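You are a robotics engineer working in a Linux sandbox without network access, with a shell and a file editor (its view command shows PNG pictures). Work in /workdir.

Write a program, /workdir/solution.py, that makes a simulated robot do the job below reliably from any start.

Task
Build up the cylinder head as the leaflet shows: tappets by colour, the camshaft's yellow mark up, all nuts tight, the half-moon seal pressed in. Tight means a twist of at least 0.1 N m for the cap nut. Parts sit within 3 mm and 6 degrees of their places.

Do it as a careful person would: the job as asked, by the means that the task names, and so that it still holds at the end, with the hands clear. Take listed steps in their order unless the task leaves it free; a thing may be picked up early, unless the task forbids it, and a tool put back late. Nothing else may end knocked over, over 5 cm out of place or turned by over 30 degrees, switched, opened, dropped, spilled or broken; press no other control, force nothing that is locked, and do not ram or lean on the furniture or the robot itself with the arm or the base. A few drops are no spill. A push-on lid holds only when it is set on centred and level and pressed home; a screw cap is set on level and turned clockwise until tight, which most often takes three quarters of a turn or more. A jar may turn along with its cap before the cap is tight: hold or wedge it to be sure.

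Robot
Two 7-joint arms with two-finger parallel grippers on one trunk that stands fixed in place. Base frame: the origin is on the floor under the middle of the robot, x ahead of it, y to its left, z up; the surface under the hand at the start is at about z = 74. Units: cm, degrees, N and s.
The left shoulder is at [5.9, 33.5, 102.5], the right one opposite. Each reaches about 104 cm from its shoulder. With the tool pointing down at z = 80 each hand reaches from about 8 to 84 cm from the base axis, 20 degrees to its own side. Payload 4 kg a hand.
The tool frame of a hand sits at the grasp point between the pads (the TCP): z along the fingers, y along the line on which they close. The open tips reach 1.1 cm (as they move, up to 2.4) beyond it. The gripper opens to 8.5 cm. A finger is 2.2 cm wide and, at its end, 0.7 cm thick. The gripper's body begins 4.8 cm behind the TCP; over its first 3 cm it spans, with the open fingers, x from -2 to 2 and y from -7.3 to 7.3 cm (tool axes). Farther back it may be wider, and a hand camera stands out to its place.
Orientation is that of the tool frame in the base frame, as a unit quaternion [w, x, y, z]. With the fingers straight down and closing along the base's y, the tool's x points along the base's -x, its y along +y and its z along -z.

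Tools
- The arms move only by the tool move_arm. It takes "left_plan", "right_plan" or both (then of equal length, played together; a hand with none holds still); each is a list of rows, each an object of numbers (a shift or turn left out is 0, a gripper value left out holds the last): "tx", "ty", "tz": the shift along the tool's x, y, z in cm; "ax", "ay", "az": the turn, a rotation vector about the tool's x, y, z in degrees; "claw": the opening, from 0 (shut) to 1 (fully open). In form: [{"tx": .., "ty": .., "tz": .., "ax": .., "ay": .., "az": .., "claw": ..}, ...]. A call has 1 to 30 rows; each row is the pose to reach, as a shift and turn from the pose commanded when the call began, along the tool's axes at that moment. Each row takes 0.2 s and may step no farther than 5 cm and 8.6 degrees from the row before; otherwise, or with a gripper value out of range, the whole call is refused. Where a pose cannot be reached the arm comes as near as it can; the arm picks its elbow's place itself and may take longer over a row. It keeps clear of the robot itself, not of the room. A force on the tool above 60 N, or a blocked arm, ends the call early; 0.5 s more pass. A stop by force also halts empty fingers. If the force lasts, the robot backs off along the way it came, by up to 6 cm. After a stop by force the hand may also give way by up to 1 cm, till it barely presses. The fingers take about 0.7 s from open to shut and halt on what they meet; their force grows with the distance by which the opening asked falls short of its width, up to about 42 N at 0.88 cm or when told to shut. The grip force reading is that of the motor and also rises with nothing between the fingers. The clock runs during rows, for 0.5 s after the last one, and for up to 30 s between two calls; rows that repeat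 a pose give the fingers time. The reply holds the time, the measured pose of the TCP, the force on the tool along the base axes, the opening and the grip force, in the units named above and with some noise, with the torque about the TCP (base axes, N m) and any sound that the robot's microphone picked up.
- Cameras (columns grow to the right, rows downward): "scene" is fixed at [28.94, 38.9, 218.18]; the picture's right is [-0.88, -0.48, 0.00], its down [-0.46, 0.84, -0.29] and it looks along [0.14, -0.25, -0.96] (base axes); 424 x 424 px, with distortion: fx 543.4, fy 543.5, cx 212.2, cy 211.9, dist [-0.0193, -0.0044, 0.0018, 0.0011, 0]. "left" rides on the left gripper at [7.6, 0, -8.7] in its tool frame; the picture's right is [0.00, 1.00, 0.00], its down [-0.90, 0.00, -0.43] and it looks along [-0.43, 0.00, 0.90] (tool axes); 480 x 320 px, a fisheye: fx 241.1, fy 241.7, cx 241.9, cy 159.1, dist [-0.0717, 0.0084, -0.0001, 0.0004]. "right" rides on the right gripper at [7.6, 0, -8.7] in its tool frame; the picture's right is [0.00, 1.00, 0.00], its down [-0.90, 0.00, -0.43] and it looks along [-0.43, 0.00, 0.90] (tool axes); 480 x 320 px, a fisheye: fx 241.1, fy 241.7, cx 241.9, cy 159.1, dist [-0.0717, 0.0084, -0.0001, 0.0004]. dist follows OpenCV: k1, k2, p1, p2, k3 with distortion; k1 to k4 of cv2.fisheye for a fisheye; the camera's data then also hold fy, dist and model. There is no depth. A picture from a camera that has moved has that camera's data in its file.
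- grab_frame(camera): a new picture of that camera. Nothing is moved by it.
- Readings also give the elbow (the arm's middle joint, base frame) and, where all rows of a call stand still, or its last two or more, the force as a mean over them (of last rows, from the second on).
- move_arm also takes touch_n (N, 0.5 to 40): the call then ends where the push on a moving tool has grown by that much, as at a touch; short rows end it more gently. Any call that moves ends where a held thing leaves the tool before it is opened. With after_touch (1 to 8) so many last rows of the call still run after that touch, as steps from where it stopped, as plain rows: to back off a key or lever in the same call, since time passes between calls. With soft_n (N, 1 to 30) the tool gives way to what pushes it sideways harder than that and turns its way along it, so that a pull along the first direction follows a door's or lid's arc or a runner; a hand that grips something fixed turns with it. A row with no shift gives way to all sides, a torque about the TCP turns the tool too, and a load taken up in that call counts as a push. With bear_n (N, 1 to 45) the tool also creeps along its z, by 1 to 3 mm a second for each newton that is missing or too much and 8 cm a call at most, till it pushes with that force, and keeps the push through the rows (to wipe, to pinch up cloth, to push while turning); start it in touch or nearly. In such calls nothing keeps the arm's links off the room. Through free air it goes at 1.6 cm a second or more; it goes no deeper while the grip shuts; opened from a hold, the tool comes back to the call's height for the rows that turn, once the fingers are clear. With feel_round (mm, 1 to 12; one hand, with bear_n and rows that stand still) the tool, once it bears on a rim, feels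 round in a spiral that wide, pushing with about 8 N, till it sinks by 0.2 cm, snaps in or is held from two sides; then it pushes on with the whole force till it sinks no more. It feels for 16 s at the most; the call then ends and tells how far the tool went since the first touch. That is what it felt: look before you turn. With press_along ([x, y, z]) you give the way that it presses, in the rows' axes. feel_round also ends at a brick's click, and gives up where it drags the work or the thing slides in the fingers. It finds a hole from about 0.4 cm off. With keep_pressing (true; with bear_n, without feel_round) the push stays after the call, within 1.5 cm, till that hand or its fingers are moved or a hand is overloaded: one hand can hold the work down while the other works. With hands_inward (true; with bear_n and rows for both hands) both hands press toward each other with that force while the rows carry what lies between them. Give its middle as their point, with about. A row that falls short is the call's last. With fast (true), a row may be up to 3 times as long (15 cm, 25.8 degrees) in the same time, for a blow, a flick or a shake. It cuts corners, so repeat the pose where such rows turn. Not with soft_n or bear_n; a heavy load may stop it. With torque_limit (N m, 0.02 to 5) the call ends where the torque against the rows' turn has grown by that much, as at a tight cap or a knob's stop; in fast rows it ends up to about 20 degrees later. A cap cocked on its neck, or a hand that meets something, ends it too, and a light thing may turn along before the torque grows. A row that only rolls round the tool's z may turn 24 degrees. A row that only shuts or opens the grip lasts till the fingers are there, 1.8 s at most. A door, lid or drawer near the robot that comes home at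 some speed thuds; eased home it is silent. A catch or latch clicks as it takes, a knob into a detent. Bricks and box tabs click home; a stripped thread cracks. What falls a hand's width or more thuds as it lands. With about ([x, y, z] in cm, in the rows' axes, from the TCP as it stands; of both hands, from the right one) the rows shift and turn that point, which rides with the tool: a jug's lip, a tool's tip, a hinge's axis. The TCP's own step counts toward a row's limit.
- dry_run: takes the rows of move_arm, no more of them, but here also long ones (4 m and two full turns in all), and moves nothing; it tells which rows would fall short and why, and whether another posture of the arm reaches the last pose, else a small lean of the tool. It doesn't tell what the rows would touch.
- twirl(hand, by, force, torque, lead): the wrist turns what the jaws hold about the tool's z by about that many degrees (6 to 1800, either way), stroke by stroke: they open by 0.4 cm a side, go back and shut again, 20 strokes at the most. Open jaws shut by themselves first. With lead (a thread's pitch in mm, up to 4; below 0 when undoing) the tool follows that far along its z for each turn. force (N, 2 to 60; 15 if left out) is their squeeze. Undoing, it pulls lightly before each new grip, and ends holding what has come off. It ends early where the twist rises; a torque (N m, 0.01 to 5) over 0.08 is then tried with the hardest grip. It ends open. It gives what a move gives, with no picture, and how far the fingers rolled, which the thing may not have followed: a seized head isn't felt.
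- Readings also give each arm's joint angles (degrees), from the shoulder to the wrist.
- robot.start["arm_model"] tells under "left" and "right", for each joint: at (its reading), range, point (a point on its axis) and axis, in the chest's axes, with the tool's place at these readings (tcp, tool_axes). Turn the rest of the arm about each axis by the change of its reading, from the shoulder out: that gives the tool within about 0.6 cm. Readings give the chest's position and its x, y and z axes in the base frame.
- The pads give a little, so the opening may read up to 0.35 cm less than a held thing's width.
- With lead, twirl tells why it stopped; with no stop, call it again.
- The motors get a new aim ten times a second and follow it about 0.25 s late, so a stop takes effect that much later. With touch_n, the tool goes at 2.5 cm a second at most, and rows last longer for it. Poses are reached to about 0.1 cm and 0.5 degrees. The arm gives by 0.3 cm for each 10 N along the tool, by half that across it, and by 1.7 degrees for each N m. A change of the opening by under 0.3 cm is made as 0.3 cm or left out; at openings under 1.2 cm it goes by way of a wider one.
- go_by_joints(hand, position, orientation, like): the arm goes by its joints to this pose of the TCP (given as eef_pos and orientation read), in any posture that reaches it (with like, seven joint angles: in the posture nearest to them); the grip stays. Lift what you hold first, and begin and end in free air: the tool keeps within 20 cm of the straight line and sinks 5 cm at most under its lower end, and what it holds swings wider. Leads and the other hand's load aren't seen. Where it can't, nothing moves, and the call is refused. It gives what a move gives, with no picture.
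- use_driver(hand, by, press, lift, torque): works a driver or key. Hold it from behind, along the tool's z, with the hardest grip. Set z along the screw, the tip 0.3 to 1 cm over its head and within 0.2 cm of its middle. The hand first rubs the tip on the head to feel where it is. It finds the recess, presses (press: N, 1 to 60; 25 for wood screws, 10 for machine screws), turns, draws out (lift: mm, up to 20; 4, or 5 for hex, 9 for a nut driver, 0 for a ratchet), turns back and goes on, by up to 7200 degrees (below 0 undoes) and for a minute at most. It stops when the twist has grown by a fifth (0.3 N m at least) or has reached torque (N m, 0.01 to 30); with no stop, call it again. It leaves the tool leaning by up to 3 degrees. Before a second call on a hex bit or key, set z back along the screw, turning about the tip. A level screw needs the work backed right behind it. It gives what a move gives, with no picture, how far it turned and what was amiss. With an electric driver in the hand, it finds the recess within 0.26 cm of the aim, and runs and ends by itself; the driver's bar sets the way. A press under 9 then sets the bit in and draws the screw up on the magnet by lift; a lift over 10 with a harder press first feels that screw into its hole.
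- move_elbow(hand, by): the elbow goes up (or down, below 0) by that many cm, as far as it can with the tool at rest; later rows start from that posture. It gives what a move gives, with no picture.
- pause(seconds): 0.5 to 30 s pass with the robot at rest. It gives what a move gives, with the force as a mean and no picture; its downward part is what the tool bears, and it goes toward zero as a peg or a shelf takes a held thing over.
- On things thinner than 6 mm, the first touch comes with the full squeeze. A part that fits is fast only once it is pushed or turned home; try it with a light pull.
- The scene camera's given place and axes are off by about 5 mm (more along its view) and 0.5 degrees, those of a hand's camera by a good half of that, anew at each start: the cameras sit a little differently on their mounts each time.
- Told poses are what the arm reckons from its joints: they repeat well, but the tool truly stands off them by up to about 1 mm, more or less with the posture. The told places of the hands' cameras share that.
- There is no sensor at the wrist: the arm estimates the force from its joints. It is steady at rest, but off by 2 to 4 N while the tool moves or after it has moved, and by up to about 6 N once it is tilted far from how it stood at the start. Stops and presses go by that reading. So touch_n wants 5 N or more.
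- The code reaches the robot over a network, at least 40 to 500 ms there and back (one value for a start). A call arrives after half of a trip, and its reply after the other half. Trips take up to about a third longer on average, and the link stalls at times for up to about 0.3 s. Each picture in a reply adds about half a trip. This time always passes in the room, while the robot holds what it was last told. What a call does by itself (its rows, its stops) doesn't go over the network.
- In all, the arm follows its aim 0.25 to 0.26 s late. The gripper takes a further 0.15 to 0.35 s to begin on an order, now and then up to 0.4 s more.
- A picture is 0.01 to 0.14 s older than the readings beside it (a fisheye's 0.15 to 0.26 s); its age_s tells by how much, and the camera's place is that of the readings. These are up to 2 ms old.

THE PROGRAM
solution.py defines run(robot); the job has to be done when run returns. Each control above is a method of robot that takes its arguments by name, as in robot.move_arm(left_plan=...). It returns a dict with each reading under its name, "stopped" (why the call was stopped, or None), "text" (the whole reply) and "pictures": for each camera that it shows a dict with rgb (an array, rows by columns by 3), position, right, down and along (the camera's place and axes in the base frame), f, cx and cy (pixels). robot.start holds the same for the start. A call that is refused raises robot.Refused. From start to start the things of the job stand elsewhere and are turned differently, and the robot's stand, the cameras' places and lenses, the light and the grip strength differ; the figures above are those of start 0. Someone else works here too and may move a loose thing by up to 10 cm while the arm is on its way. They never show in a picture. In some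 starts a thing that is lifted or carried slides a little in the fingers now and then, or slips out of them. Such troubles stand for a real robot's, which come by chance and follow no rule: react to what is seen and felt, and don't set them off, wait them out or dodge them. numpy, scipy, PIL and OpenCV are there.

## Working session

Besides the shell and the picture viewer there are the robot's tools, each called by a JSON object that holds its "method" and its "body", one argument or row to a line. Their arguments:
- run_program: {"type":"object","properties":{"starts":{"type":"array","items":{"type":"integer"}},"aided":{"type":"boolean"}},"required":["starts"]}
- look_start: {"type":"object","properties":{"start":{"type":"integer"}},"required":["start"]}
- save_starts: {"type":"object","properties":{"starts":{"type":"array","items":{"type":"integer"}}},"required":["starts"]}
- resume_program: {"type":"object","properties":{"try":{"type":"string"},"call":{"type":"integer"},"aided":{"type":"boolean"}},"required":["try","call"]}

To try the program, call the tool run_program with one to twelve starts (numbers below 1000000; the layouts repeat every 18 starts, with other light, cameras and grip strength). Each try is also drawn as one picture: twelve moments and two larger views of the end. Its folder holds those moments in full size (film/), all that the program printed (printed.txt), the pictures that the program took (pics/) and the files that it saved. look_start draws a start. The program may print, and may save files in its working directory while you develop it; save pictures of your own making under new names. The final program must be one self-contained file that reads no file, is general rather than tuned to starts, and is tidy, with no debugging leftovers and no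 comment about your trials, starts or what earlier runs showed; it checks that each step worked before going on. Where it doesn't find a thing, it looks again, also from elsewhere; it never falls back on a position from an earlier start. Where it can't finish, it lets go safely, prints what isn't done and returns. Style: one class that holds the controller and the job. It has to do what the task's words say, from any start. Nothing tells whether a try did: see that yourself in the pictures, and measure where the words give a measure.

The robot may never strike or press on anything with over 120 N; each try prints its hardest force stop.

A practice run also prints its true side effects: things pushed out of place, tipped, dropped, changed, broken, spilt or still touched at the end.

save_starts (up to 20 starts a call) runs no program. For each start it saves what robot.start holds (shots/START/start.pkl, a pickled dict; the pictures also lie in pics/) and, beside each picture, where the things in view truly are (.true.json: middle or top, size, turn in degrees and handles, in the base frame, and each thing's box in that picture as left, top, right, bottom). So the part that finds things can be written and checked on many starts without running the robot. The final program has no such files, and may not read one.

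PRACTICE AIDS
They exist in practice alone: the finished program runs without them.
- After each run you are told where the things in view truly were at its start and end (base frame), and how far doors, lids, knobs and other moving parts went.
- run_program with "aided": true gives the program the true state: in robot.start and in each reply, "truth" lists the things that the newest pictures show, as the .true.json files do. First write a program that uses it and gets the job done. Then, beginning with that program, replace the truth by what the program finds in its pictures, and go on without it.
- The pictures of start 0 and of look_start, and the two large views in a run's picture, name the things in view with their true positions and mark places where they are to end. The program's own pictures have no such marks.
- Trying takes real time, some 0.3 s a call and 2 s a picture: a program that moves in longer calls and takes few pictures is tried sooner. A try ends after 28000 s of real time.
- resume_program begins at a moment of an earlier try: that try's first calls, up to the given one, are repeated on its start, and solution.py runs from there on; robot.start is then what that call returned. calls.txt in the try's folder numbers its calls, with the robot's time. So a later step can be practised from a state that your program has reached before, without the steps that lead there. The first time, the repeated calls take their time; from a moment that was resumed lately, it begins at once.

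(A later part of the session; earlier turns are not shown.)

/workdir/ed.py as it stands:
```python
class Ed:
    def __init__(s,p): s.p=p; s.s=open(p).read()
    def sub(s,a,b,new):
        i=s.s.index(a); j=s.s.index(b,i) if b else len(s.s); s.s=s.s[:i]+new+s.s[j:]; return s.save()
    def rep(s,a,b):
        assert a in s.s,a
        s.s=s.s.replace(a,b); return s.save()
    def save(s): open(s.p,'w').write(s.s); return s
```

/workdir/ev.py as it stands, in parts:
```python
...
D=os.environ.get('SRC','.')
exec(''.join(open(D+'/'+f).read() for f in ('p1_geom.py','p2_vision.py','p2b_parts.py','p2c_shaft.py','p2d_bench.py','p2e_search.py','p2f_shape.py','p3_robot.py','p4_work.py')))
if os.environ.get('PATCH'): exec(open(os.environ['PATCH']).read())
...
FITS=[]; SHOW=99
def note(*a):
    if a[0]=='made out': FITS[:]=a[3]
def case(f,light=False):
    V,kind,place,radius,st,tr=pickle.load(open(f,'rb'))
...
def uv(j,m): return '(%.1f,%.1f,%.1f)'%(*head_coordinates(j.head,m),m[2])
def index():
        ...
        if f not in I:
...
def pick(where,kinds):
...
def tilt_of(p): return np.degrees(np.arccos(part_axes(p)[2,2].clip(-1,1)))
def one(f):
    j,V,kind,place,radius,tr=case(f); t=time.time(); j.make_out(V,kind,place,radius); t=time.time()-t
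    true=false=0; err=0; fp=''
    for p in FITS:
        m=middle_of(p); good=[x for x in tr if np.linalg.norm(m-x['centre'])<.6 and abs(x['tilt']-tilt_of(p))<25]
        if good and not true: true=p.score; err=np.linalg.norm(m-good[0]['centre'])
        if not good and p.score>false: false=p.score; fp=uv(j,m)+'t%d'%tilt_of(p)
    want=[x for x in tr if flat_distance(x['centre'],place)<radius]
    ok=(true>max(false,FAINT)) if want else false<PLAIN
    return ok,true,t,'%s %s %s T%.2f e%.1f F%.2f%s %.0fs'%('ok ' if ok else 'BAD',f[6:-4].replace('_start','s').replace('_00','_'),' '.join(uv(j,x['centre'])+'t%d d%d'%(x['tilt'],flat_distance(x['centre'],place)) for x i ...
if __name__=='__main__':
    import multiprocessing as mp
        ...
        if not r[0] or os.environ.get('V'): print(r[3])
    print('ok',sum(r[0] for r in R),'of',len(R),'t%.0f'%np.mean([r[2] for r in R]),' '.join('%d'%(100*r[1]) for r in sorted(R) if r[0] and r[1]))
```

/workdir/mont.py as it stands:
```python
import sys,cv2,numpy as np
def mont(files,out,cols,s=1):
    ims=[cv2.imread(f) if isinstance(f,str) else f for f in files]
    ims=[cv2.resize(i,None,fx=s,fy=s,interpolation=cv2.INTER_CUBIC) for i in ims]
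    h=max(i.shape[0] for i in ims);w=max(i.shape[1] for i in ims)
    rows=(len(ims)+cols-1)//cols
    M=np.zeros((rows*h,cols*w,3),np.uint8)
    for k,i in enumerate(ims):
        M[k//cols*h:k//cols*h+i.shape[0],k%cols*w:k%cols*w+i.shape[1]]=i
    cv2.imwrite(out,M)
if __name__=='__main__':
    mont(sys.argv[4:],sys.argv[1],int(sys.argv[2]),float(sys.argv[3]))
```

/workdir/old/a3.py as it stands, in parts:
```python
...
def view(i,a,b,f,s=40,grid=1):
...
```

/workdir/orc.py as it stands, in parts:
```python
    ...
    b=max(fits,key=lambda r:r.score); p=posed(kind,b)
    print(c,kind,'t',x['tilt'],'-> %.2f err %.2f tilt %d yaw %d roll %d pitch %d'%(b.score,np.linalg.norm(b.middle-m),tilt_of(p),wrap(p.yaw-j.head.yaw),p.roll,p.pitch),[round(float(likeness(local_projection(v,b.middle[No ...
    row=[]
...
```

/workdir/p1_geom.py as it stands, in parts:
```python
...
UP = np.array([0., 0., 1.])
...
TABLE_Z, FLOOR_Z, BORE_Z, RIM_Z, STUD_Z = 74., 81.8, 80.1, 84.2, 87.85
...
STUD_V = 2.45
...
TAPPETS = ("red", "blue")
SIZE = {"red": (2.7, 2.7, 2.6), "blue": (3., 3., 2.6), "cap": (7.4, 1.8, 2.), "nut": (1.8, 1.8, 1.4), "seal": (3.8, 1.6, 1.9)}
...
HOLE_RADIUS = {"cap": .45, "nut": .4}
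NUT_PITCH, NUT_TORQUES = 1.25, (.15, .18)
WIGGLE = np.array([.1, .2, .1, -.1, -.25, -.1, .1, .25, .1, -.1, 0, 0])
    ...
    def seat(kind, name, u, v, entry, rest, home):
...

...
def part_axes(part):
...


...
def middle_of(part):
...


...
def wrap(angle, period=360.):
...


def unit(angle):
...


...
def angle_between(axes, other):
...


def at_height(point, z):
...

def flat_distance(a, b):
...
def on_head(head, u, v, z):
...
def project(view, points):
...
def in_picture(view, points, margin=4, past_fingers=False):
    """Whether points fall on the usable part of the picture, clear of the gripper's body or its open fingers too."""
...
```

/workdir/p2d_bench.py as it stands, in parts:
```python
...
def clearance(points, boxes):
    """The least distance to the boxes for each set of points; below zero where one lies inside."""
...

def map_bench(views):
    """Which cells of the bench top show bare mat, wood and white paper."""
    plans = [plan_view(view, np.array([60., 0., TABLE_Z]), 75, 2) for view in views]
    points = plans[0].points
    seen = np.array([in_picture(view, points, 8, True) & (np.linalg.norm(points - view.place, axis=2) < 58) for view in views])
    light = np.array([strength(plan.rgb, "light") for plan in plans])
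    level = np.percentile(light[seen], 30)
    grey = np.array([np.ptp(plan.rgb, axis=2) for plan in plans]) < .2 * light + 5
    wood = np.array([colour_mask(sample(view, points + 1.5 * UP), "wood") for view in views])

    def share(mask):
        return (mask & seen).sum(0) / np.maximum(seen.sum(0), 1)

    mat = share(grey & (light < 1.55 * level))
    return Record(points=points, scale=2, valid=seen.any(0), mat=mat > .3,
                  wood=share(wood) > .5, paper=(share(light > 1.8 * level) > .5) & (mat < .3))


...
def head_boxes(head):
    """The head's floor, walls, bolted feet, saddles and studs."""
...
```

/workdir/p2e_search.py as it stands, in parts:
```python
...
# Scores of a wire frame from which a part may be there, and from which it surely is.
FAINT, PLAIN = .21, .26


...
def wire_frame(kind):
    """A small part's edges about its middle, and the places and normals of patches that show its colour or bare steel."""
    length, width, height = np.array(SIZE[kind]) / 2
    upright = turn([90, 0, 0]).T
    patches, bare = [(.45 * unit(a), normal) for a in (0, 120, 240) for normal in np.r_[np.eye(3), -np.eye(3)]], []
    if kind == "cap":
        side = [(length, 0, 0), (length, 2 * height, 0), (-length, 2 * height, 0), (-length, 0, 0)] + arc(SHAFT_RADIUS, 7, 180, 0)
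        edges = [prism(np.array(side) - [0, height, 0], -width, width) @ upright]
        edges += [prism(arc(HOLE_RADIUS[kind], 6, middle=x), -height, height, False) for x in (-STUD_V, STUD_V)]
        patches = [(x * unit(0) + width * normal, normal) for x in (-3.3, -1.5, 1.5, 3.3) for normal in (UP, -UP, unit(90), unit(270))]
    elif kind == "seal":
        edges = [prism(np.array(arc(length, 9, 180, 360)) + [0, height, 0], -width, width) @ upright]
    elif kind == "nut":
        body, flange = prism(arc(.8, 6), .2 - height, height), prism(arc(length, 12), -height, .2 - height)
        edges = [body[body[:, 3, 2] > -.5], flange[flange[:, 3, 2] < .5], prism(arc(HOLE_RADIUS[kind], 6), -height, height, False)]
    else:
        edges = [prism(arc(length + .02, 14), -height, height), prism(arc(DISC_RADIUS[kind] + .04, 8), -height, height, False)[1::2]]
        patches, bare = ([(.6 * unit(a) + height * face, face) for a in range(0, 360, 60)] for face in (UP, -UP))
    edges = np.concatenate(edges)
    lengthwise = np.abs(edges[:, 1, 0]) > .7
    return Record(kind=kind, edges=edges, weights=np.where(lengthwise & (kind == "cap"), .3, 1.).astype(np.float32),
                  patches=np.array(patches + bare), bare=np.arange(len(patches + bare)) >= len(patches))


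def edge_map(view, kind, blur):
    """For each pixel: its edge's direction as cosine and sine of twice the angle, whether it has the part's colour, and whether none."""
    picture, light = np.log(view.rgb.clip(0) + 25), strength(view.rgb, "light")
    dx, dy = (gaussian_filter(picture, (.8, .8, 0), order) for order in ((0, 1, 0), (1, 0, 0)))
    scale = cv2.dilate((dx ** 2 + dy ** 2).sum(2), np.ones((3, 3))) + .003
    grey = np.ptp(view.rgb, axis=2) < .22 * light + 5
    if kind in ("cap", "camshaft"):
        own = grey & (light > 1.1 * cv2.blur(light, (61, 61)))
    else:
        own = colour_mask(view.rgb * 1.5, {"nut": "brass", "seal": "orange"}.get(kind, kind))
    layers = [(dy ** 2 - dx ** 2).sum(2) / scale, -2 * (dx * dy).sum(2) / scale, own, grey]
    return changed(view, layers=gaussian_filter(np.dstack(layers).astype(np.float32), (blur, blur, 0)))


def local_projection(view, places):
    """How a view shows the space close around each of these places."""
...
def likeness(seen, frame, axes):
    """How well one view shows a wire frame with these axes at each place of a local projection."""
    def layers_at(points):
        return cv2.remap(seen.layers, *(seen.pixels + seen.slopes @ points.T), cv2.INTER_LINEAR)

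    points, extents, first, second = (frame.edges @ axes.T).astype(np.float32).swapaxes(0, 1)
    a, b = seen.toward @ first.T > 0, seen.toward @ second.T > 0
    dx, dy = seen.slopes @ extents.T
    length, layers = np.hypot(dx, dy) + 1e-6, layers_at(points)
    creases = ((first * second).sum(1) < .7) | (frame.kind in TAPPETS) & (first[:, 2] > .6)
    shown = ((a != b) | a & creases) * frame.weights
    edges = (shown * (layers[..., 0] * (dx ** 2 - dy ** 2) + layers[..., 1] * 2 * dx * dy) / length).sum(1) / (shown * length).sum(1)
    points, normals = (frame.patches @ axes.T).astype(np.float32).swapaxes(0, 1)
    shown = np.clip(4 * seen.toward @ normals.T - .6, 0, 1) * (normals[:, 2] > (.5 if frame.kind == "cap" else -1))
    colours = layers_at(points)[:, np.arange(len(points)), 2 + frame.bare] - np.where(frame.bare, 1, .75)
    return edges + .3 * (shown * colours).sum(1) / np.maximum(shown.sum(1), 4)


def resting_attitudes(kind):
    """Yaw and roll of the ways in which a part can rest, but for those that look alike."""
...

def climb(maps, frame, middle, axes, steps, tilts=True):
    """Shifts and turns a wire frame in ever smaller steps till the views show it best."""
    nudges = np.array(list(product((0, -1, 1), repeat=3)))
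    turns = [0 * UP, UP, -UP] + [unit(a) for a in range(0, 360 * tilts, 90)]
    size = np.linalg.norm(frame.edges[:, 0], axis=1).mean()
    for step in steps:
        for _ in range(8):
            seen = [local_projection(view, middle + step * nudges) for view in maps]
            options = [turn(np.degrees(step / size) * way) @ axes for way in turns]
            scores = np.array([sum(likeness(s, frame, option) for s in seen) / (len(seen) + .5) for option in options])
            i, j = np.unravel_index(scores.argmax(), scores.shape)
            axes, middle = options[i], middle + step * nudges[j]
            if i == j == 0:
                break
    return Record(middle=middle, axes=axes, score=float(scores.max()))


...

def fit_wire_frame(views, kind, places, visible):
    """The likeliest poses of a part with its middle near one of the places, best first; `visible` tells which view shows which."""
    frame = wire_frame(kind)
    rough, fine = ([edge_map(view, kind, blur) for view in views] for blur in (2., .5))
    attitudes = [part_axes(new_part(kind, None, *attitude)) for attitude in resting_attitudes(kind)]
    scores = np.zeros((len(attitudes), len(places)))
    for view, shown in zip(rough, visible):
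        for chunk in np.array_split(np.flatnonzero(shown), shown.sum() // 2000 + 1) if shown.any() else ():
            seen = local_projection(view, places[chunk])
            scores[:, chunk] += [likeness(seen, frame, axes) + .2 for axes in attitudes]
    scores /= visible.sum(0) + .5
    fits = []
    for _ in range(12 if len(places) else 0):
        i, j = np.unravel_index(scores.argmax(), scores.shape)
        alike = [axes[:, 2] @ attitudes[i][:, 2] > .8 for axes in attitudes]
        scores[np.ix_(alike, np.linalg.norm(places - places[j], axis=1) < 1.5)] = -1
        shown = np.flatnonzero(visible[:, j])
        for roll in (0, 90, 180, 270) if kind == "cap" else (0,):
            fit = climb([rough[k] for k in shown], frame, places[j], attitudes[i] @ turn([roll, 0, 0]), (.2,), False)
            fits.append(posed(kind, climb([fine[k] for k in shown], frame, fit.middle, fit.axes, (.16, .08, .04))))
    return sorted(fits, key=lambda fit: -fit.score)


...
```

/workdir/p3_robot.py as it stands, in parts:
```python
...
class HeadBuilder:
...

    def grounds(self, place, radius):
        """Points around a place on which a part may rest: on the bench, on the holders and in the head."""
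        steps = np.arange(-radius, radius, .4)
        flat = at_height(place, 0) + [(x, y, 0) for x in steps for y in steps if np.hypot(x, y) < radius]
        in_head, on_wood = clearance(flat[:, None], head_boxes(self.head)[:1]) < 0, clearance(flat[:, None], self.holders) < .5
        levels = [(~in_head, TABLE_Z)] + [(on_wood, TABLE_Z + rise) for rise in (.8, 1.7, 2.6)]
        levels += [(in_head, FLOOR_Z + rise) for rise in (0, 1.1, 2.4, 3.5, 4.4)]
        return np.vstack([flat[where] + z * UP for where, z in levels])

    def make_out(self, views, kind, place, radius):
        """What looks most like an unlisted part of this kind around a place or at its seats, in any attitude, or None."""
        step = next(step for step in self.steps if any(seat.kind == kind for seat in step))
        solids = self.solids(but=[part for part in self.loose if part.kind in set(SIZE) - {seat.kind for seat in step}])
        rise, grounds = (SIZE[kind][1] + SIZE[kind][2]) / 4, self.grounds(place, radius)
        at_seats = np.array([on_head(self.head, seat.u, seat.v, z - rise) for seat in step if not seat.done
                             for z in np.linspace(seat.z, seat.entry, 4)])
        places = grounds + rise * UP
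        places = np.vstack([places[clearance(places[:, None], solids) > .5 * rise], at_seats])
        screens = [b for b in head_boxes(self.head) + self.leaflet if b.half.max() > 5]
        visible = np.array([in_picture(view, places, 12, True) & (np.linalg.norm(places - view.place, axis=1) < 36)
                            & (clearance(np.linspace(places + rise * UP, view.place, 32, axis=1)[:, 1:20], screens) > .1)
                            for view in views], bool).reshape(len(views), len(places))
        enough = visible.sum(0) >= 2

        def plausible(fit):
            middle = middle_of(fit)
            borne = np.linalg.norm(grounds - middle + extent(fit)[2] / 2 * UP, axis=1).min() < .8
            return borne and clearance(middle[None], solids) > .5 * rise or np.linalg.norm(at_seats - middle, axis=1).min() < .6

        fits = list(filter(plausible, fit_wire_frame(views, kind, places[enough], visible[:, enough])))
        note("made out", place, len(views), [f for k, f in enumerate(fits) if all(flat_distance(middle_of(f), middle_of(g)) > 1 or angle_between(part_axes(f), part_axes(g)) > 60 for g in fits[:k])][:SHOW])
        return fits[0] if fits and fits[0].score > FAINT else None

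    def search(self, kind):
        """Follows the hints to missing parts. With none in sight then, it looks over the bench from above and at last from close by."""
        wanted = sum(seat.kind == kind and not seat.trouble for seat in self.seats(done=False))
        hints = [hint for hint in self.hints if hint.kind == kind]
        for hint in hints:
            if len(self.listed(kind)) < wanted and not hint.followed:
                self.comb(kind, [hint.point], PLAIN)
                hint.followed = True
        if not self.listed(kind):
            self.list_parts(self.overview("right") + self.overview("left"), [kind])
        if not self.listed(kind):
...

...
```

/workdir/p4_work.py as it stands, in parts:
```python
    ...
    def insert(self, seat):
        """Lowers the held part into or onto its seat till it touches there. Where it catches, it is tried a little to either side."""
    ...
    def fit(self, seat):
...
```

View /workdir/v/m.png

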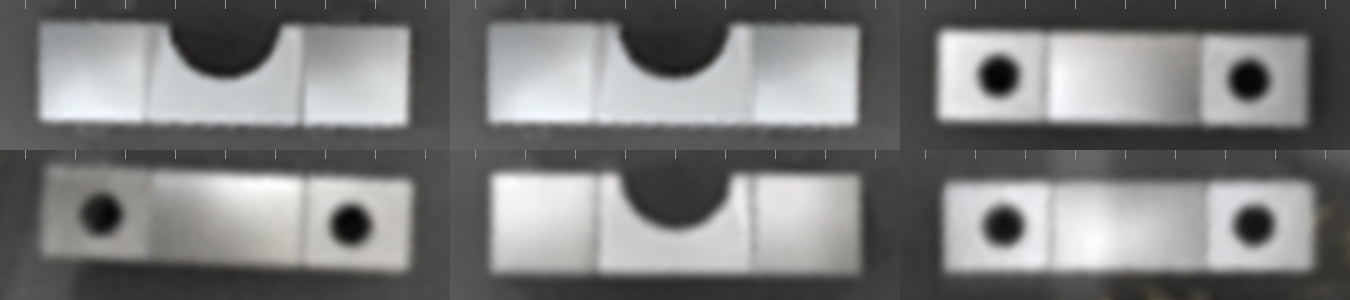

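```bash
cd /workdir && grep -n "creases" old/v*/p2e_search.py | cut -c1-200; python3 - <<'E'
from ed import Ed
s=Ed('p2e_search.py')
s.rep('''for x in (-STUD_V, STUD_V)]
''','''for x in (-STUD_V, STUD_V)]
        faces = (height * UP, -height * UP, width * unit(90), width * unit(270))
        edges += [[(x * unit(0) + face + k * np.cross(unit(0), face), np.cross(unit(0), face), face, face)
                   for x, face, k in product((-CAP_SEAM, CAP_SEAM), faces, (-.5, .5))]]
''')
s.rep('''    creases = ((first * second).sum(1) < .7) | (frame.kind in TAPPETS) & (first[:, 2] > .6)
''','''    creases = ((first * second).sum(1) < .7) | (frame.kind in TAPPETS) & (first[:, 2] > .6) | (frame.kind in RIMS) & (first == second).all(1)
''')
s.rep('''    return edges + .3 * (shown''','''    return edges + (CW if frame.kind == "cap" else .3) * (shown''')
s.rep('FAINT, PLAIN = .21, .26','FAINT, PLAIN = .21, .26\nRIMS, CW = ("cap",), .3')
Ed('p1_geom.py').rep('NUT_PITCH, NUT_TORQUES =','CAP_SEAM = 1.52\nNUT_PITCH, NUT_TORQUES =')
E
for v in 'RIMS=();CW=.3' 'RIMS=("cap","nut");CW=.3' 'RIMS=("cap",);CW=0'; do echo $v | tee /tmp/p.py; PATCH=/tmp/p.py OMP_NUM_THREADS=1 timeout 500 python3 orc.py 021s10:1096 021s13:808 021s1:891 021s7:789 021s8:800 021s9:1320 021s2:1492 021s8:1627 | cut -c1-50; done
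```

```text
old/v2/p2e_search.py:85:    creases = ((first * second).sum(1) < .7) | (frame.kind in TAPPETS) & (first[:, 2] > .6)
old/v2/p2e_search.py:86:    shown = ((a != b) | a & creases) * frame.weights
old/v3/p2e_search.py:85:    creases = ((first * second).sum(1) < .7) | (frame.kind in TAPPETS) & (first[:, 2] > .6)
old/v3/p2e_search.py:86:    shown = ((a != b) | a & creases) * frame.weights
old/v4/p2e_search.py:85:    creases = ((first * second).sum(1) < .7) | (frame.kind in TAPPETS) & (first[:, 2] > .6)
old/v4/p2e_search.py:86:    shown = ((a != b) | a & creases) * frame.weights
RIMS=();CW=.3
021s10:1096 cap t 44 -> 0.25 err 0.21 tilt 37 yaw 
021s13:808 cap t 119 -> 0.17 err 0.24 tilt 123 yaw
021s1:891 cap t 0 -> 0.27 err 0.23 tilt 5 yaw -179
021s7:789 cap t 51 -> 0.16 err 0.42 tilt 34 yaw 18
021s8:800 cap t 21 -> 0.33 err 0.16 tilt 23 yaw -8
021s9:1320 cap t 77 -> 0.19 err 0.04 tilt 89 yaw 5
021s2:1492 nut t 35 -> 0.21 err 0.10 tilt 41 yaw 1
021s8:1627 nut t 0 -> 0.15 err 0.10 tilt 0 yaw -15
RIMS=("cap","nut");CW=.3
021s10:1096 cap t 44 -> 0.25 err 0.09 tilt 47 yaw 
021s13:808 cap t 119 -> 0.18 err 0.11 tilt 128 yaw
021s1:891 cap t 0 -> 0.26 err 0.17 tilt 0 yaw -179
021s7:789 cap t 51 -> 0.15 err 0.58 tilt 33 yaw -1
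021s8:800 cap t 21 -> 0.33 err 0.21 tilt 22 yaw 92
021s9:1320 cap t 77 -> 0.13 err 0.26 tilt 89 yaw -
021s2:1492 nut t 35 -> 0.21 err 0.04 tilt 33 yaw 1
021s8:1627 nut t 0 -> 0.17 err 0.09 tilt 0 yaw -14
RIMS=("cap",);CW=0
021s10:1096 cap t 44 -> 0.25 err 0.09 tilt 47 yaw 
021s13:808 cap t 119 -> 0.23 err 0.10 tilt 120 yaw
021s1:891 cap t 0 -> 0.23 err 0.10 tilt 0 yaw -179
021s7:789 cap t 51 -> 0.19 err 0.21 tilt 48 yaw 17
021s8:800 cap t 21 -> 0.27 err 0.16 tilt 22 yaw 92
021s9:1320 cap t 77 -> 0.22 err 0.15 tilt 72 yaw -
021s2:1492 nut t 35 -> 0.21 err 0.10 tilt 41 yaw 1
021s8:1627 nut t 0 -> 0.15 err 0.10 tilt 0 yaw -15
```

```bash
cd /workdir && python3 - <<'E'
from ed import Ed
s=Ed('p2e_search.py')
s.rep('''        patches = [(x * unit(0) + width * normal, normal) for x in (-3.3, -1.5, 1.5, 3.3) for normal in (UP, -UP, unit(90), unit(270))]
''','''        patches = [(x * unit(0) + .15 * unit(a) + face, face) for x, a, face in product((-STUD_V, STUD_V), (0, 120, 240), faces[:2])]
''')
s.rep('''    if kind in ("cap", "camshaft"):
        own = grey & (light > 1.1 * cv2.blur(light, (61, 61)))
''','''    if kind in ("cap", "camshaft"):
        own = light < .7 * cv2.morphologyEx(light, cv2.MORPH_CLOSE, cv2.getStructuringElement(cv2.MORPH_ELLIPSE, (15, 15)))
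''')
s.rep('''(frame.kind in TAPPETS) & (first[:, 2] > .6) | (frame.kind in RIMS) & (first == second).all(1)''','''(first == second).all(1)''')
s.rep('RIMS, CW = ("cap",), .3','CW = .2')
s.rep('''def climb(maps''','''def propped_attitudes(kind):
    """Yaw, roll and pitch of the ways in which a part can lean on something, but for those that look alike."""
    if kind == "cap":
        return list(product(range(0, 180, 9), (0, 30, 60), range(-45, 46, 9)))
    if kind == "seal":
        return list(product(range(0, 180, 20), range(0, 360, 30), range(-60, 61, 30)))
    return list(product(range(0, 360, 24), (25, 55, 125, 155)))


def climb(maps''')
s.rep('def fit_wire_frame(views, kind, places, visible):','def fit_wire_frame(views, kind, places, visible, propped):')
s.rep('for attitude in resting_attitudes(kind)]','for attitude in (propped_attitudes if propped else resting_attitudes)(kind)]')
s.rep('(.2,), False)','(.2,), propped)')
r=Ed('p3_robot.py')
r.sub('    def grounds(','    def search(self','''    def grounds(self, place, radius):
        """Points around a place on which a part may rest: on the bench, on the holders and in or on the head."""
        steps = np.arange(-radius, radius, .4)
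        flat = at_height(place, 0) + [(x, y, 0) for x in steps for y in steps if np.hypot(x, y) < radius]
        off_head, on_wood = clearance(flat[:, None], head_boxes(self.head)[:1]), clearance(flat[:, None], self.holders) < .5
        levels = [(off_head > 0, TABLE_Z)] + [(on_wood, TABLE_Z + rise) for rise in (.8, 1.7, 2.6)]
        levels += [(off_head < .5, FLOOR_Z + rise) for rise in np.arange(-.6, 5, .6)]
        return np.vstack([flat[where] + z * UP for where, z in levels])

    def make_out(self, views, kind, place, radius):
        """What looks most like an unlisted part of this kind around a place or at its seats, in any attitude, or None."""
        step = next(step for step in self.steps if any(seat.kind == kind for seat in step))
        solids = self.solids(but=[part for part in self.loose if part.kind in set(SIZE) - {seat.kind for seat in step}])
        rise, grounds = (SIZE[kind][1] + SIZE[kind][2]) / 4, self.grounds(place, radius)
        at_seats = np.array([on_head(self.head, seat.u, seat.v, z - rise) for seat in step if not seat.done
                             for z in np.linspace(seat.z, seat.entry, 8)])
        places = grounds + rise * UP
        gaps = clearance(places[:, None], solids)
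        places = np.vstack([places[(gaps > .4 * rise) & ((gaps < rise + .8) | (places[:, 2] < FLOOR_Z))], at_seats])
        visible = np.array([in_sight(view, places + rise * UP, solids) for view in views], bool).reshape(len(views), len(places))

        def plausible(fit):
            middle = middle_of(fit)
            borne = np.linalg.norm(grounds - middle + rise * UP, axis=1).min() < .9
            return borne and clearance(middle[None], solids) > .4 * rise or np.linalg.norm(at_seats - middle, axis=1).min() < .6

        best, chosen = Record(score=FAINT), visible.sum(0) >= 2
        for propped in (False, True):
            fits = list(filter(plausible, fit_wire_frame(views, kind, places[chosen], visible[:, chosen], propped)))
            note("made out", place, len(views), [f for k, f in enumerate(fits) if all(flat_distance(middle_of(f), middle_of(g)) > 1 or angle_between(part_axes(f), part_axes(g)) > 60 for g in fits[:k])][:SHOW])
            best = max([best] + fits, key=lambda fit: fit.score)
            chosen &= (places[:, 2] > TABLE_Z + rise + .5) & (np.linalg.norm((places - place)[:, :2], axis=1) < 10)
            if best.score > PLAIN and middle_of(best)[2] < TABLE_Z + rise + .3:
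                break
        return best if best.score > FAINT else None

''')
b=Ed('p2d_bench.py')
b.rep('''def map_bench(''','''def in_sight(view, points, boxes):
    """Whether a view shows these points from close by, with none of the boxes in front of them but for thin ones."""
    distances = np.linalg.norm(view.place - points, axis=1)
    seen = in_picture(view, points, 12, True) & (distances < 36)
    lines = points[seen, None] + ((view.place - points) / distances[:, None])[seen, None] * np.arange(.7, 13, .9)[:, None]
    seen[seen] = clearance(lines, [b for b in boxes if b.half.max() > .5 and b.point[2] > FLOOR_Z - 1]) > .1
    return seen


def map_bench(''')
e=Ed('ev.py'); e.rep("if a[0]=='made out': FITS[:]=a[3]","if a[0]=='made out': FITS[:]=sorted(FITS+a[3],key=lambda f:-f.score)").rep("t=time.time(); j.make_out(V","t=time.time(); FITS.clear(); j.make_out(V")
E
V=1 OMP_NUM_THREADS=1 timeout 570 python3 ev.py in red blue nut seal cap 2>&1 | cut -c1-160
```

```text
ok  016s10_247_blue (12.3,-1.9,83.1)t180 d1 T0.36 e0.0 F0.26(3.9,7.9,74.5)t89 8s
ok  016s10_01111_nut (-6.9,-4.8,82.5)t180 d9 T0.43 e0.1 F0.29(-6.9,-4.8,82.5)t0 8s
ok  016s13_05615_nut (-11.7,-6.3,84.9)t0 d6 T0.41 e0.1 F0.30(-11.5,-6.3,85.0)t180 9s
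ok  016s13_05694_nut (-4.7,3.1,82.5)t180 d5 T0.40 e0.1 F0.27(-4.7,3.3,82.7)t89 9s
BAD 021s10_546_red (13.8,-1.4,83.3)t99 d13 T0.00 e0.0 F0.35(-7.7,7.8,74.7)t89 5s
ok  021s10_01096_cap (8.3,4.6,84.6)t44 d4 T0.29 e0.1 F0.22(8.2,4.6,84.6)t131 58s
BAD 021s13_654_cap (-11.0,2.1,85.8)t85 d3 T0.00 e0.0 F0.13(-12.4,-1.1,86.2)t106 60s
BAD 021s13_778_cap (-10.3,2.3,85.8)t96 d1 T0.00 e0.0 F0.13(-14.7,-4.7,84.3)t109 48s
ok  021s13_808_cap (-10.8,2.1,85.1)t119 d1 T0.23 e0.1 F0.17(-10.8,2.2,85.1)t59 47s
ok  021s13_01419_nut (-13.6,-2.1,82.6)t93 d4 T0.33 e0.2 F0.21(-14.0,-1.7,82.8)t154 9s
ok  021s13_01466_nut (-13.4,-2.0,82.6)t101 d0 T0.37 e0.1 F0.32(-13.3,-1.9,82.5)t67 7s
ok  021s14_508_blue (15.6,5.5,85.5)t0 d2 T0.44 e0.1 F0.25(7.5,7.7,74.8)t89 8s
ok  021s14_01421_nut (-15.6,-3.7,84.9)t0 d6 T0.46 e0.1 F0.35(-15.6,-3.7,84.9)t180 7s
BAD 021s17_679_blue (12.6,4.0,83.1)t180 d10 T0.33 e0.0 F0.38(-7.6,7.7,74.6)t89 5s
ok  021s17_728_blue (12.6,3.3,83.1)t180 d0 T0.36 e0.0 F0.29(7.3,7.9,74.6)t89 8s
ok  021s17_785_blue (11.7,4.2,83.1)t180 d1 T0.37 e0.0 F0.29(7.6,7.8,74.7)t89 7s
ok  021s1_580_blue (13.3,2.6,83.1)t180 d1 T0.37 e0.1 F0.23(2.8,7.9,75.0)t89 8s
BAD 021s1_891_cap (-12.1,6.2,84.1)t0 d7 T0.00 e0.0 F0.20(-18.2,1.5,74.6)t0 60s
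BAD 021s2_587_red (11.2,-4.0,83.1)t90 d6 T0.00 e0.0 F0.37(1.4,7.7,74.8)t89 4s
BAD 021s2_01088_cap (-13.4,-3.1,84.3)t91 d5 T0.00 e0.0 F0.18(-1.0,5.1,83.3)t118 62s
ok  021s2_01492_nut (-14.6,-0.2,83.6)t35 d6 T0.37 e0.1 F0.26(-14.6,-0.3,83.4)t89 7s
ok  021s2_01544_nut (-9.1,-4.5,82.6)t98 d11 T0.31 e0.1 F0.23(-8.8,-4.6,83.4)t89 8s
BAD 021s7_789_cap (-14.4,0.3,84.7)t51 d5 T0.20 e0.5 F0.15(-14.4,0.2,84.6)t126 60s
ok  021s7_01416_nut (-13.0,-4.9,82.5)t0 d13 T0.34 e0.1 F0.31(-12.9,-4.7,82.5)t179 9s
BAD 021s8_497_red (3.5,-3.8,83.1)t180 d4 T0.31 e0.1 F0.41(-7.6,7.8,75.0)t89 5s
BAD 021s8_800_cap (-4.1,-3.5,84.1)t21 d5 T0.00 e0.0 F0.17(-8.9,4.5,84.2)t64 66s
ok  021s8_01627_nut (-10.9,-2.7,82.5)t0 d5 T0.42 e0.1 F0.32(-10.8,-2.8,82.5)t180 8s
BAD 021s9_710_blue (11.8,0.0,82.6)t152 d0 T0.30 e0.1 F0.32(2.9,7.9,75.5)t89 4s
ok  021s9_01270_cap (-14.0,1.3,84.0)t104 d5 T0.21 e0.4 F0.14(-10.3,10.7,75.2)t72 61s
ok  021s9_01320_cap (-13.4,2.4,84.3)t77 d1 T0.23 e0.2 F0.18(-13.5,2.4,84.4)t106 38s
ok  022s7_212_red (-2.6,0.3,82.5)t33 d0 T0.44 e0.0 F0.40(-7.7,7.7,74.9)t89 10s
ok 20 of 31 t23 21 22 23 28 31 32 34 35 35 36 36 36 36 40 41 42 43 43 43 45
```

```bash
cd /workdir && cat > /tmp/t.py <<'E'
import sys; sys.path.insert(0,'/workdir')
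from ev import *
from mont import mont
ims=[]
for c in sys.argv[1:]:
    f=glob.glob('cases/'+c.replace('s','_start',1).replace(':','_*')+'_*')[0]; j,V,kind,place,radius,tr=case(f)
    p=j.make_out(V,kind,place,radius); m=middle_of(p); frame=wire_frame(kind)
    print(c,uv(j,m),p.score,wrap(p.yaw-j.head.yaw),[int(in_sight(v,m[None]+1.3*UP,j.solids())[0]) for v in V],[round(float(likeness(local_projection(edge_map(v,kind,.5),m[None]),frame,part_axes(p))[0]),2) for v in V])
    row=[]
    for v in V:
        w=30; s=90/w; px=np.rint(project(v,m)).astype(int); im=np.pad(v.rgb[...,::-1].astype(np.uint8),((99,99),(99,99),(0,0)))[px[1]+99-w:px[1]+99+w,px[0]+99-w:px[0]+99+w]
        im=cv2.resize(im,(180,180),interpolation=cv2.INTER_CUBIC)
        for q in project(v,m+frame.edges[:,0]@part_axes(p).T): cv2.circle(im,tuple(np.rint((q-px+w+.5)*s).astype(int).tolist()),1,(0,255,0),-1)
        row.append(im)
    ims+=(row+[np.zeros((180,180,3),np.uint8)]*6)[:6]
mont(ims,'v/m.png',6,1)
E
cp /tmp/t.py fp.py; OMP_NUM_THREADS=1 timeout 500 python3 fp.py 021s8:497 021s2:587
```

```text
021s8:497 (-7.6,7.8,75.0) 0.4071232795715332 -89.89272648666187 [0, 1, 1, 0, 0, 0] [-0.16, 0.38, 0.39, -0.16, -0.27, -0.08]
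021s2:587 (1.4,7.7,74.8) 0.3668099880218506 -90.63583193125913 [0, 1, 1, 0, 0, 0] [-0.25, 0.46, 0.33, -0.22, -0.19, -0.33]
```

View /workdir/v/m.png

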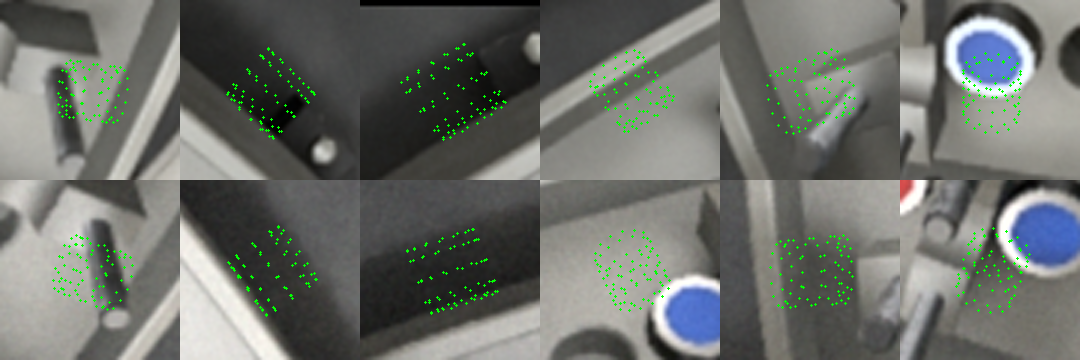

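```bash
cd /workdir && SRC=old/v4 V=1 OMP_NUM_THREADS=1 timeout 570 python3 ev.py in red blue 2>&1 | cut -c1-160; cat > rank.py <<'E'
# rank.py cases : why seeds miss
from ev import *
old=fit_wire_frame
def fit_wire_frame(views,kind,places,visible,propped):
    if propped:
        d=np.linalg.norm(places-M,axis=1); near=d<.7
        print(' places',len(places),'nearest %.2f'%d.min(),'vis',visible[:,d.argmin()]*1,end=' ')
        if near.any(): f=old(views,kind,places[near],visible[:,near],True)[0]; print('%.2f'%f.score,'err %.2f'%np.linalg.norm(middle_of(f)-M),int(tilt_of(f)),end='')
    return []
for c in sys.argv[1:]:
    f=glob.glob('cases/'+c.replace('s','_start',1).replace(':','_*')+'_*')[0]; j,V,kind,place,radius,tr=case(f)
    x=max([x for x in tr if flat_distance(x['centre'],place)<radius],key=lambda x:x['centre'][2]); M=np.array(x['centre'],float)
    print(c,x['tilt'],'gap %.2f'%clearance(M[None],j.solids()),end=''); j.make_out(V,kind,place,radius); print()
E
OMP_NUM_THREADS=1 timeout 500 python3 rank.py 021s13:654 021s13:778 021s1:891 021s2:1088 021s8:800 021s7:789
```

```text
ok  016s10_247_blue (12.3,-1.9,83.1)t180 d1 T0.36 e0.0 F0.15(-1.7,4.3,84.5)t89 4s
ok  021s10_546_red (13.8,-1.4,83.3)t99 d13 T0.32 e0.2 F0.20(14.0,-1.6,83.1)t180 4s
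ok  021s14_508_blue (15.6,5.5,85.5)t0 d2 T0.44 e0.1 F0.17(4.5,-6.1,85.1)t89 4s
ok  021s17_679_blue (12.6,4.0,83.1)t180 d10 T0.33 e0.0 F0.19(-3.0,7.8,75.3)t179 4s
ok  021s17_728_blue (12.6,3.3,83.1)t180 d0 T0.36 e0.0 F0.16(7.0,-4.3,83.3)t89 3s
ok  021s17_785_blue (11.7,4.2,83.1)t180 d1 T0.37 e0.0 F0.18(1.1,-3.0,88.0)t89 4s
ok  021s1_580_blue (13.3,2.6,83.1)t180 d1 T0.36 e0.0 F0.17(17.4,-1.4,75.0)t89 4s
ok  021s2_587_red (11.2,-4.0,83.1)t90 d6 T0.26 e0.1 F0.20(2.1,7.8,75.6)t105 4s
ok  021s8_497_red (3.5,-3.8,83.1)t180 d4 T0.31 e0.1 F0.20(-6.6,7.8,75.8)t180 4s
ok  021s9_710_blue (11.8,0.0,82.6)t152 d0 T0.30 e0.1 F0.18(-0.2,8.0,74.8)t89 4s
BAD 022s7_212_red (-2.6,0.3,82.5)t33 d0 T0.00 e0.0 F0.20(-2.6,-0.0,83.2)t59 4s
ok 10 of 11 t4 26 29 31 31 32 35 35 36 36 43
021s13:654 85 gap 0.89
021s13:778 96 gap 1.11
021s1:891 0 gap -0.10
021s2:1088 91 gap 1.81
021s8:800 21 gap 2.06
021s7:789 51 gap 0.58
```

```bash
cd /workdir && python3 - <<'E'
from ed import Ed
s=Ed('p2e_search.py')
s.rep('''(first == second).all(1)''','''(first == second).all(1) & (first[:, 2] > (-1 if frame.kind == "cap" else .6))''')
r=Ed('p3_robot.py')
r.rep('''        places = np.vstack([places[(gaps > .4 * rise) & ((gaps < rise + .8) | (places[:, 2] < FLOOR_Z))], at_seats])''',
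'''        places = np.vstack([places[(gaps > least_gap) & ((gaps < 2.4) | (places[:, 2] < FLOOR_Z))], at_seats])''')
r.rep('''        gaps = clearance(places[:, None], solids)''','''        gaps, least_gap = clearance(places[:, None], solids), -.3 if kind == "cap" else .4 * rise''')
r.rep('clearance(middle[None], solids) > .4 * rise or','clearance(middle[None], solids) > least_gap or')
Ed('rank.py').rep('for c in sys.argv','import ev; ev.fit_wire_frame=fit_wire_frame\nfor c in sys.argv')
E
V=1 OMP_NUM_THREADS=1 timeout 570 python3 ev.py in red blue 2>&1 | cut -c1-160;OMP_NUM_THREADS=1 timeout 500 python3 rank.py 021s13:654 021s13:778 021s1:891 021s2:1088 021s8:800 021s7:789
```

```text
ok  016s10_247_blue (12.3,-1.9,83.1)t180 d1 T0.36 e0.0 F0.23(5.7,7.8,74.6)t89 9s
BAD 021s10_546_red (13.8,-1.4,83.3)t99 d13 T0.00 e0.0 F0.32(-7.4,7.8,75.3)t89 5s
ok  021s14_508_blue (15.6,5.5,85.5)t0 d2 T0.44 e0.1 F0.21(7.1,8.1,75.5)t89 8s
BAD 021s17_679_blue (12.6,4.0,83.1)t180 d10 T0.33 e0.0 F0.38(-7.6,7.7,74.6)t89 5s
ok  021s17_728_blue (12.6,3.3,83.1)t180 d0 T0.36 e0.0 F0.26(7.5,7.9,75.5)t89 8s
ok  021s17_785_blue (11.7,4.2,83.1)t180 d1 T0.37 e0.0 F0.20(6.2,-1.8,84.9)t89 8s
ok  021s1_580_blue (13.3,2.6,83.1)t180 d1 T0.37 e0.1 F0.21(5.3,7.9,75.0)t89 8s
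BAD 021s2_587_red (11.2,-4.0,83.1)t90 d6 T0.00 e0.0 F0.31(6.1,7.8,75.3)t89 4s
BAD 021s8_497_red (3.5,-3.8,83.1)t180 d4 T0.31 e0.1 F0.36(-7.7,7.7,74.7)t89 5s
ok  021s9_710_blue (11.8,0.0,82.6)t152 d0 T0.30 e0.1 F0.28(7.3,7.9,74.8)t89 9s
ok  022s7_212_red (-2.6,0.3,82.5)t33 d0 T0.44 e0.0 F0.35(-7.6,7.7,75.3)t89 11s
ok 7 of 11 t7 29 35 35 36 36 43 43
021s13:654 85 gap 0.89 places 11526 nearest 0.08 vis [1 1 1 1 1 1] 0.21 err 0.07 89
021s13:778 96 gap 1.11 places 9205 nearest 0.20 vis [1 1 1 1 1 1] 0.22 err 0.11 89
021s1:891 0 gap -0.10 places 11559 nearest 0.21 vis [1 1 1 1 1 1] 0.26 err 0.12 0
021s2:1088 91 gap 1.81 places 11531 nearest 0.35 vis [1 1 1 1 1 1] 0.23 err 0.10 89
021s8:800 21 gap 2.06 places 12526 nearest 0.26 vis [1 1 1 1 1 1] 0.31 err 0.15 22
021s7:789 51 gap 0.58 places 11516 nearest 0.23 vis [1 1 1 1 1 1] 0.20 err 0.48 48
```

```bash
cd /workdir && python3 - <<'E'
from ed import Ed
s=Ed('p2e_search.py')
s.sub('    length, layers = np.hypot(dx, dy)','    points, normals = (frame.patches','''    square, layers = dx ** 2 + dy ** 2 + 1e-6, layers_at(points)
    creases = ((first * second).sum(1) < .7) | (first == second).all(1) & (first[:, 2] > (-1 if frame.kind == "cap" else .6))
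    shown = ((a != b) | a & creases) * frame.weights * np.sqrt(square)
    cosine, sine = (dx ** 2 - dy ** 2) / square, 2 * dx * dy / square
    agreement = shown * (layers[..., 0] * cosine + layers[..., 1] * sine)
    one_sidedness = np.hypot((agreement * cosine).sum(1), (agreement * sine).sum(1))
    edges = (agreement.sum(1) - AN * one_sidedness) / shown.sum(1)
''')
s.rep('CW = .2','CW, AN = .2, .5')
e=Ed('ev.py')
e.rep("    true=false=0; err=0; fp=''","    true=false=far=0; err=0; fp=''")
e.rep("        if not good and","        if all(np.linalg.norm(m-x['centre'])>2.5 for x in tr): far=max(far,p.score)\n        if not good and")
e.rep("false,fp,t)\n","false,fp,t),far,true-false\n")
e.rep("if r[0] and r[1]))","if r[1])[:150],'| false',*['%d'%(100*x) for x in sorted(r[4] for r in R)[::-1][:10]],'| margin',*['%d'%(100*x) for x in sorted(r[5] for r in R if r[1])[:10]])")
E
python3 -c "
from ev import *
import collections
print(collections.Counter((index()[f][0],index()[f][1]) for f in pick('in,out,none,far',list(N))))"
OMP_NUM_THREADS=1 timeout 570 python3 ev.py in,out,none,far red blue 2>&1 | cut -c1-300
```

```text
Counter({('red', 'out'): 48, ('blue', 'out'): 38, ('nut', 'out'): 37, ('cap', 'out'): 32, ('nut', 'in'): 10, ('cap', 'in'): 10, ('blue', 'in'): 7, ('cap', 'none'): 5, ('blue', 'none'): 4, ('red', 'in'): 4, ('cap', 'far'): 4, ('nut', 'far'): 3, ('seal', 'none'): 3, ('blue', 'far'): 3, ('red', 'far'): 2, ('seal', 'out'): 2, ('seal', 'far'): 1, ('nut', 'none'): 1, ('red', 'none'): 1})
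BAD 021s10_546_red (13.8,-1.4,83.3)t99 d13 T0.00 e0.0 F0.17(14.1,-1.7,85.0)t89 11s
BAD 021s1_284_red (18.0,0.6,75.3)t90 d1 T0.24 e0.1 F0.25(18.4,1.0,75.8)t89 5s
BAD 021s1_362_red (18.1,0.5,75.5)t82 d1 (18.0,0.6,75.3)t90 d1 T0.23 e0.4 F0.25(17.8,0.6,76.2)t89 5s
BAD 021s29_468_blue  T0.00 e0.0 F0.27(3.0,9.3,75.5)t89 3s
BAD 021s2_587_red (11.2,-4.0,83.1)t90 d6 T0.20 e0.1 F0.19(10.9,-3.8,83.1)t180 9s
BAD 021s9_398_red (33.0,-3.5,76.4)t107 d7 T0.00 e0.0 F0.19(33.3,-3.1,76.5)t140 6s
ok 101 of 107 t4 20 23 23 21 22 23 24 25 25 26 26 26 27 27 28 28 28 28 29 29 30 30 30 30 30 30 31 31 31 32 32 32 32 33 33 33 34 34 34 35 38 39 41 41 41 41 43 43 44 45  | false 27 26 25 25 23 22 22 22 22 21 | margin -2 -1 1 1 2 2 3 3 4 7
```

```bash
cd /workdir && python3 - <<'E'
from ed import Ed
s=Ed('p2e_search.py')
s.rep('CW, AN = .2, .5','CW, AN, OFF, PRIOR = .2, .5, .4, 1.5')
s.rep('np.where(frame.bare, 1, .75)','np.where(frame.bare, 1, OFF if frame.kind in TAPPETS + ("cap",) else .75)')
s.rep('(len(seen) + .5)','(len(seen) + PRIOR)').rep('visible.sum(0) + .5','visible.sum(0) + PRIOR')
E
for v in 'AN=.5' 'AN=.2' ; do echo $v | tee /tmp/p.py; PATCH=/tmp/p.py OMP_NUM_THREADS=1 timeout 570 python3 ev.py in,out,none,far red blue 2>&1 | cut -c1-300; done
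```

```text
AN=.5
BAD 016s13_208_blue (27.8,8.4,75.5)t90 d6 T0.20 e0.0 F0.17(28.0,8.4,75.3)t179 6s
BAD 021s10_546_red (13.8,-1.4,83.3)t99 d13 T0.00 e0.0 F0.14(14.1,-1.7,85.0)t89 10s
BAD 021s14_339_red (14.0,10.0,75.4)t90 d7 T0.20 e0.3 F0.17(6.6,-0.0,81.1)t89 6s
BAD 021s17_238_red (18.4,-4.7,75.4)t90 d3 T0.20 e0.1 F0.16(18.3,-4.6,75.3)t180 6s
BAD 021s1_284_red (18.0,0.6,75.3)t90 d1 T0.19 e0.1 F0.19(18.3,0.9,75.3)t180 6s
BAD 021s1_362_red (18.1,0.5,75.5)t82 d1 (18.0,0.6,75.3)t90 d1 T0.19 e0.4 F0.20(17.8,0.6,76.2)t89 6s
BAD 021s2_587_red (11.2,-4.0,83.1)t90 d6 T0.20 e0.1 F0.16(10.9,-3.8,83.1)t180 10s
BAD 021s9_398_red (33.0,-3.5,76.4)t107 d7 T0.00 e0.0 F0.17(33.3,-3.1,76.5)t140 6s
BAD 022s5_110_red (38.2,-4.0,76.5)t111 d3 T0.21 e0.1 F0.17(38.0,-3.3,75.7)t156 7s
ok 98 of 107 t4 18 19 19 19 19 20 20 19 22 23 24 26 26 26 26 26 27 27 27 28 28 29 29 29 29 29 29 29 30 30 30 30 30 30 31 31 31 31 31 32 32 32 34 35 37 37 38 39 39 40  | false 20 20 18 18 17 17 17 17 17 17 | margin 0 0 2 2 2 3 3 3 5 5
AN=.2
BAD 016s13_208_blue (27.8,8.4,75.5)t90 d6 T0.21 e0.0 F0.18(28.0,8.4,75.3)t180 7s
BAD 021s10_546_red (13.8,-1.4,83.3)t99 d13 T0.00 e0.0 F0.18(14.1,-1.7,85.0)t89 12s
BAD 021s14_339_red (14.0,10.0,75.4)t90 d7 T0.21 e0.3 F0.19(6.6,-0.0,81.1)t89 6s
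BAD 021s1_284_red (18.0,0.6,75.3)t90 d1 T0.20 e0.1 F0.19(18.3,0.9,75.3)t180 5s
BAD 021s1_362_red (18.1,0.5,75.5)t82 d1 (18.0,0.6,75.3)t90 d1 T0.20 e0.4 F0.16(6.6,0.1,81.2)t113 6s
BAD 021s9_398_red (33.0,-3.5,76.4)t107 d7 T0.15 e0.5 F0.19(33.3,-3.1,76.5)t140 6s
BAD 022s5_110_red (38.2,-4.0,76.5)t111 d3 T0.00 e0.0 F0.19(38.0,-3.3,75.7)t156 6s
ok 100 of 107 t4 15 19 19 20 20 20 21 21 24 25 26 27 27 27 27 28 28 29 29 29 29 30 30 30 30 30 30 30 30 31 31 31 31 32 32 32 32 32 32 32 33 33 34 36 38 38 39 39 40 41  | false 21 21 20 20 19 19 19 19 18 18 | margin -3 1 1 2 2 3 3 4 5 5
```

```bash
cd /workdir && SRC=old/v4 OMP_NUM_THREADS=1 timeout 570 python3 ev.py in,out,none,far red blue 2>&1 | cut -c1-300; W= OMP_NUM_THREADS=1 timeout 500 python3 orc.py 016s13:208 021s14:339 021s1:284 021s2:587 021s9:398 022s5:110
```

```text
BAD 022s7_212_red (-2.6,0.3,82.5)t33 d0 T0.00 e0.0 F0.20(-2.6,-0.0,83.2)t59 4s
ok 106 of 107 t3 26 26 26 26 27 29 29 29 30 31 31 31 31 32 32 32 32 34 34 34 35 35 35 35 35 35 35 35 35 35 36 36 36 36 36 36 37 37 37 37 38 39 39 40 43 43 44 45 45 45  | false 23 23 23 22 22 21 20 20 20 20 | margin 5 5 6 7 7 7 8 8 9 9Traceback (most recent call last):
  File "/workdir/orc.py", line 6, in <module>
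    x=max([x for x in tr if flat_distance(x['centre'],place)<radius],key=lambda x:x['centre'][2]); m=np.array(x['centre'],float)
ValueError: max() iterable argument is empty
```

View /workdir/v/m.png

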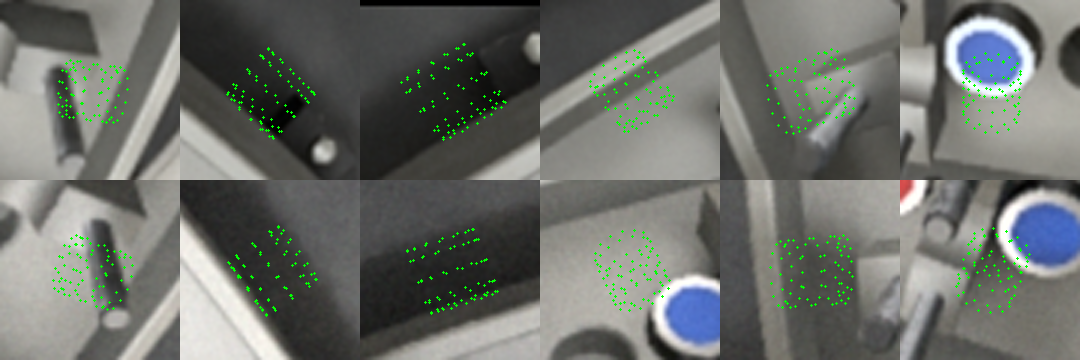

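```bash
cd /workdir && python3 - <<'E'
from ed import Ed
s=Ed('p2e_search.py')
s.rep('CW, AN, OFF, PRIOR = .2, .5, .4, 1.5','CW, AN, OFF, PRIOR = .2, 0, .75, .5')
Ed('orc.py').rep("replace(':','_*')+'_*')[0]","split(':')[0]+'_%05d_*'%int(c.split(':')[1]))[0]")
E
cat > /tmp/t.py <<'E'
import sys; sys.path.insert(0,'/workdir')
from ev import *
j,V,kind,place,radius,tr=case('cases/021_start2_00587_red.pkl'); rise=1.325
places=np.array([on_head(j.head,6.1,v,75.3) for v in (6.95,7.1,7.4,7.8,8.2,8.6)])
screens = [b for b in head_boxes(j.head) + j.leaflet if b.half.max() > 5]
old=np.array([in_picture(view, places, 12, True) & (np.linalg.norm(places - view.place, axis=1) < 36)& (clearance(np.linspace(places + rise * UP, view.place, 32, axis=1)[:, 1:20], screens) > .1) for view in V])
print(old.T*1); print(np.array([in_sight(v,places+rise*UP,j.solids()) for v in V]).T*1); print([uv(j,v.place) for v in V])
E
python3 /tmp/t.py
```

```text
[[0 1 1 0 0 0]
 [0 1 1 0 0 0]
 [0 1 1 0 0 0]
 [0 1 1 0 0 0]
 [0 1 1 0 0 0]
 [0 1 1 0 0 0]]
[[0 1 1 0 0 0]
 [0 1 1 0 0 0]
 [0 1 1 0 0 0]
 [0 1 1 0 0 0]
 [0 1 1 0 0 0]
 [0 1 1 0 0 0]]
['(17.6,-4.8,100.4)', '(14.1,7.1,101.5)', '(2.8,8.3,102.3)', '(9.9,-10.2,101.4)', '(-4.5,-0.5,101.5)', '(1.3,-11.3,100.5)']
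```

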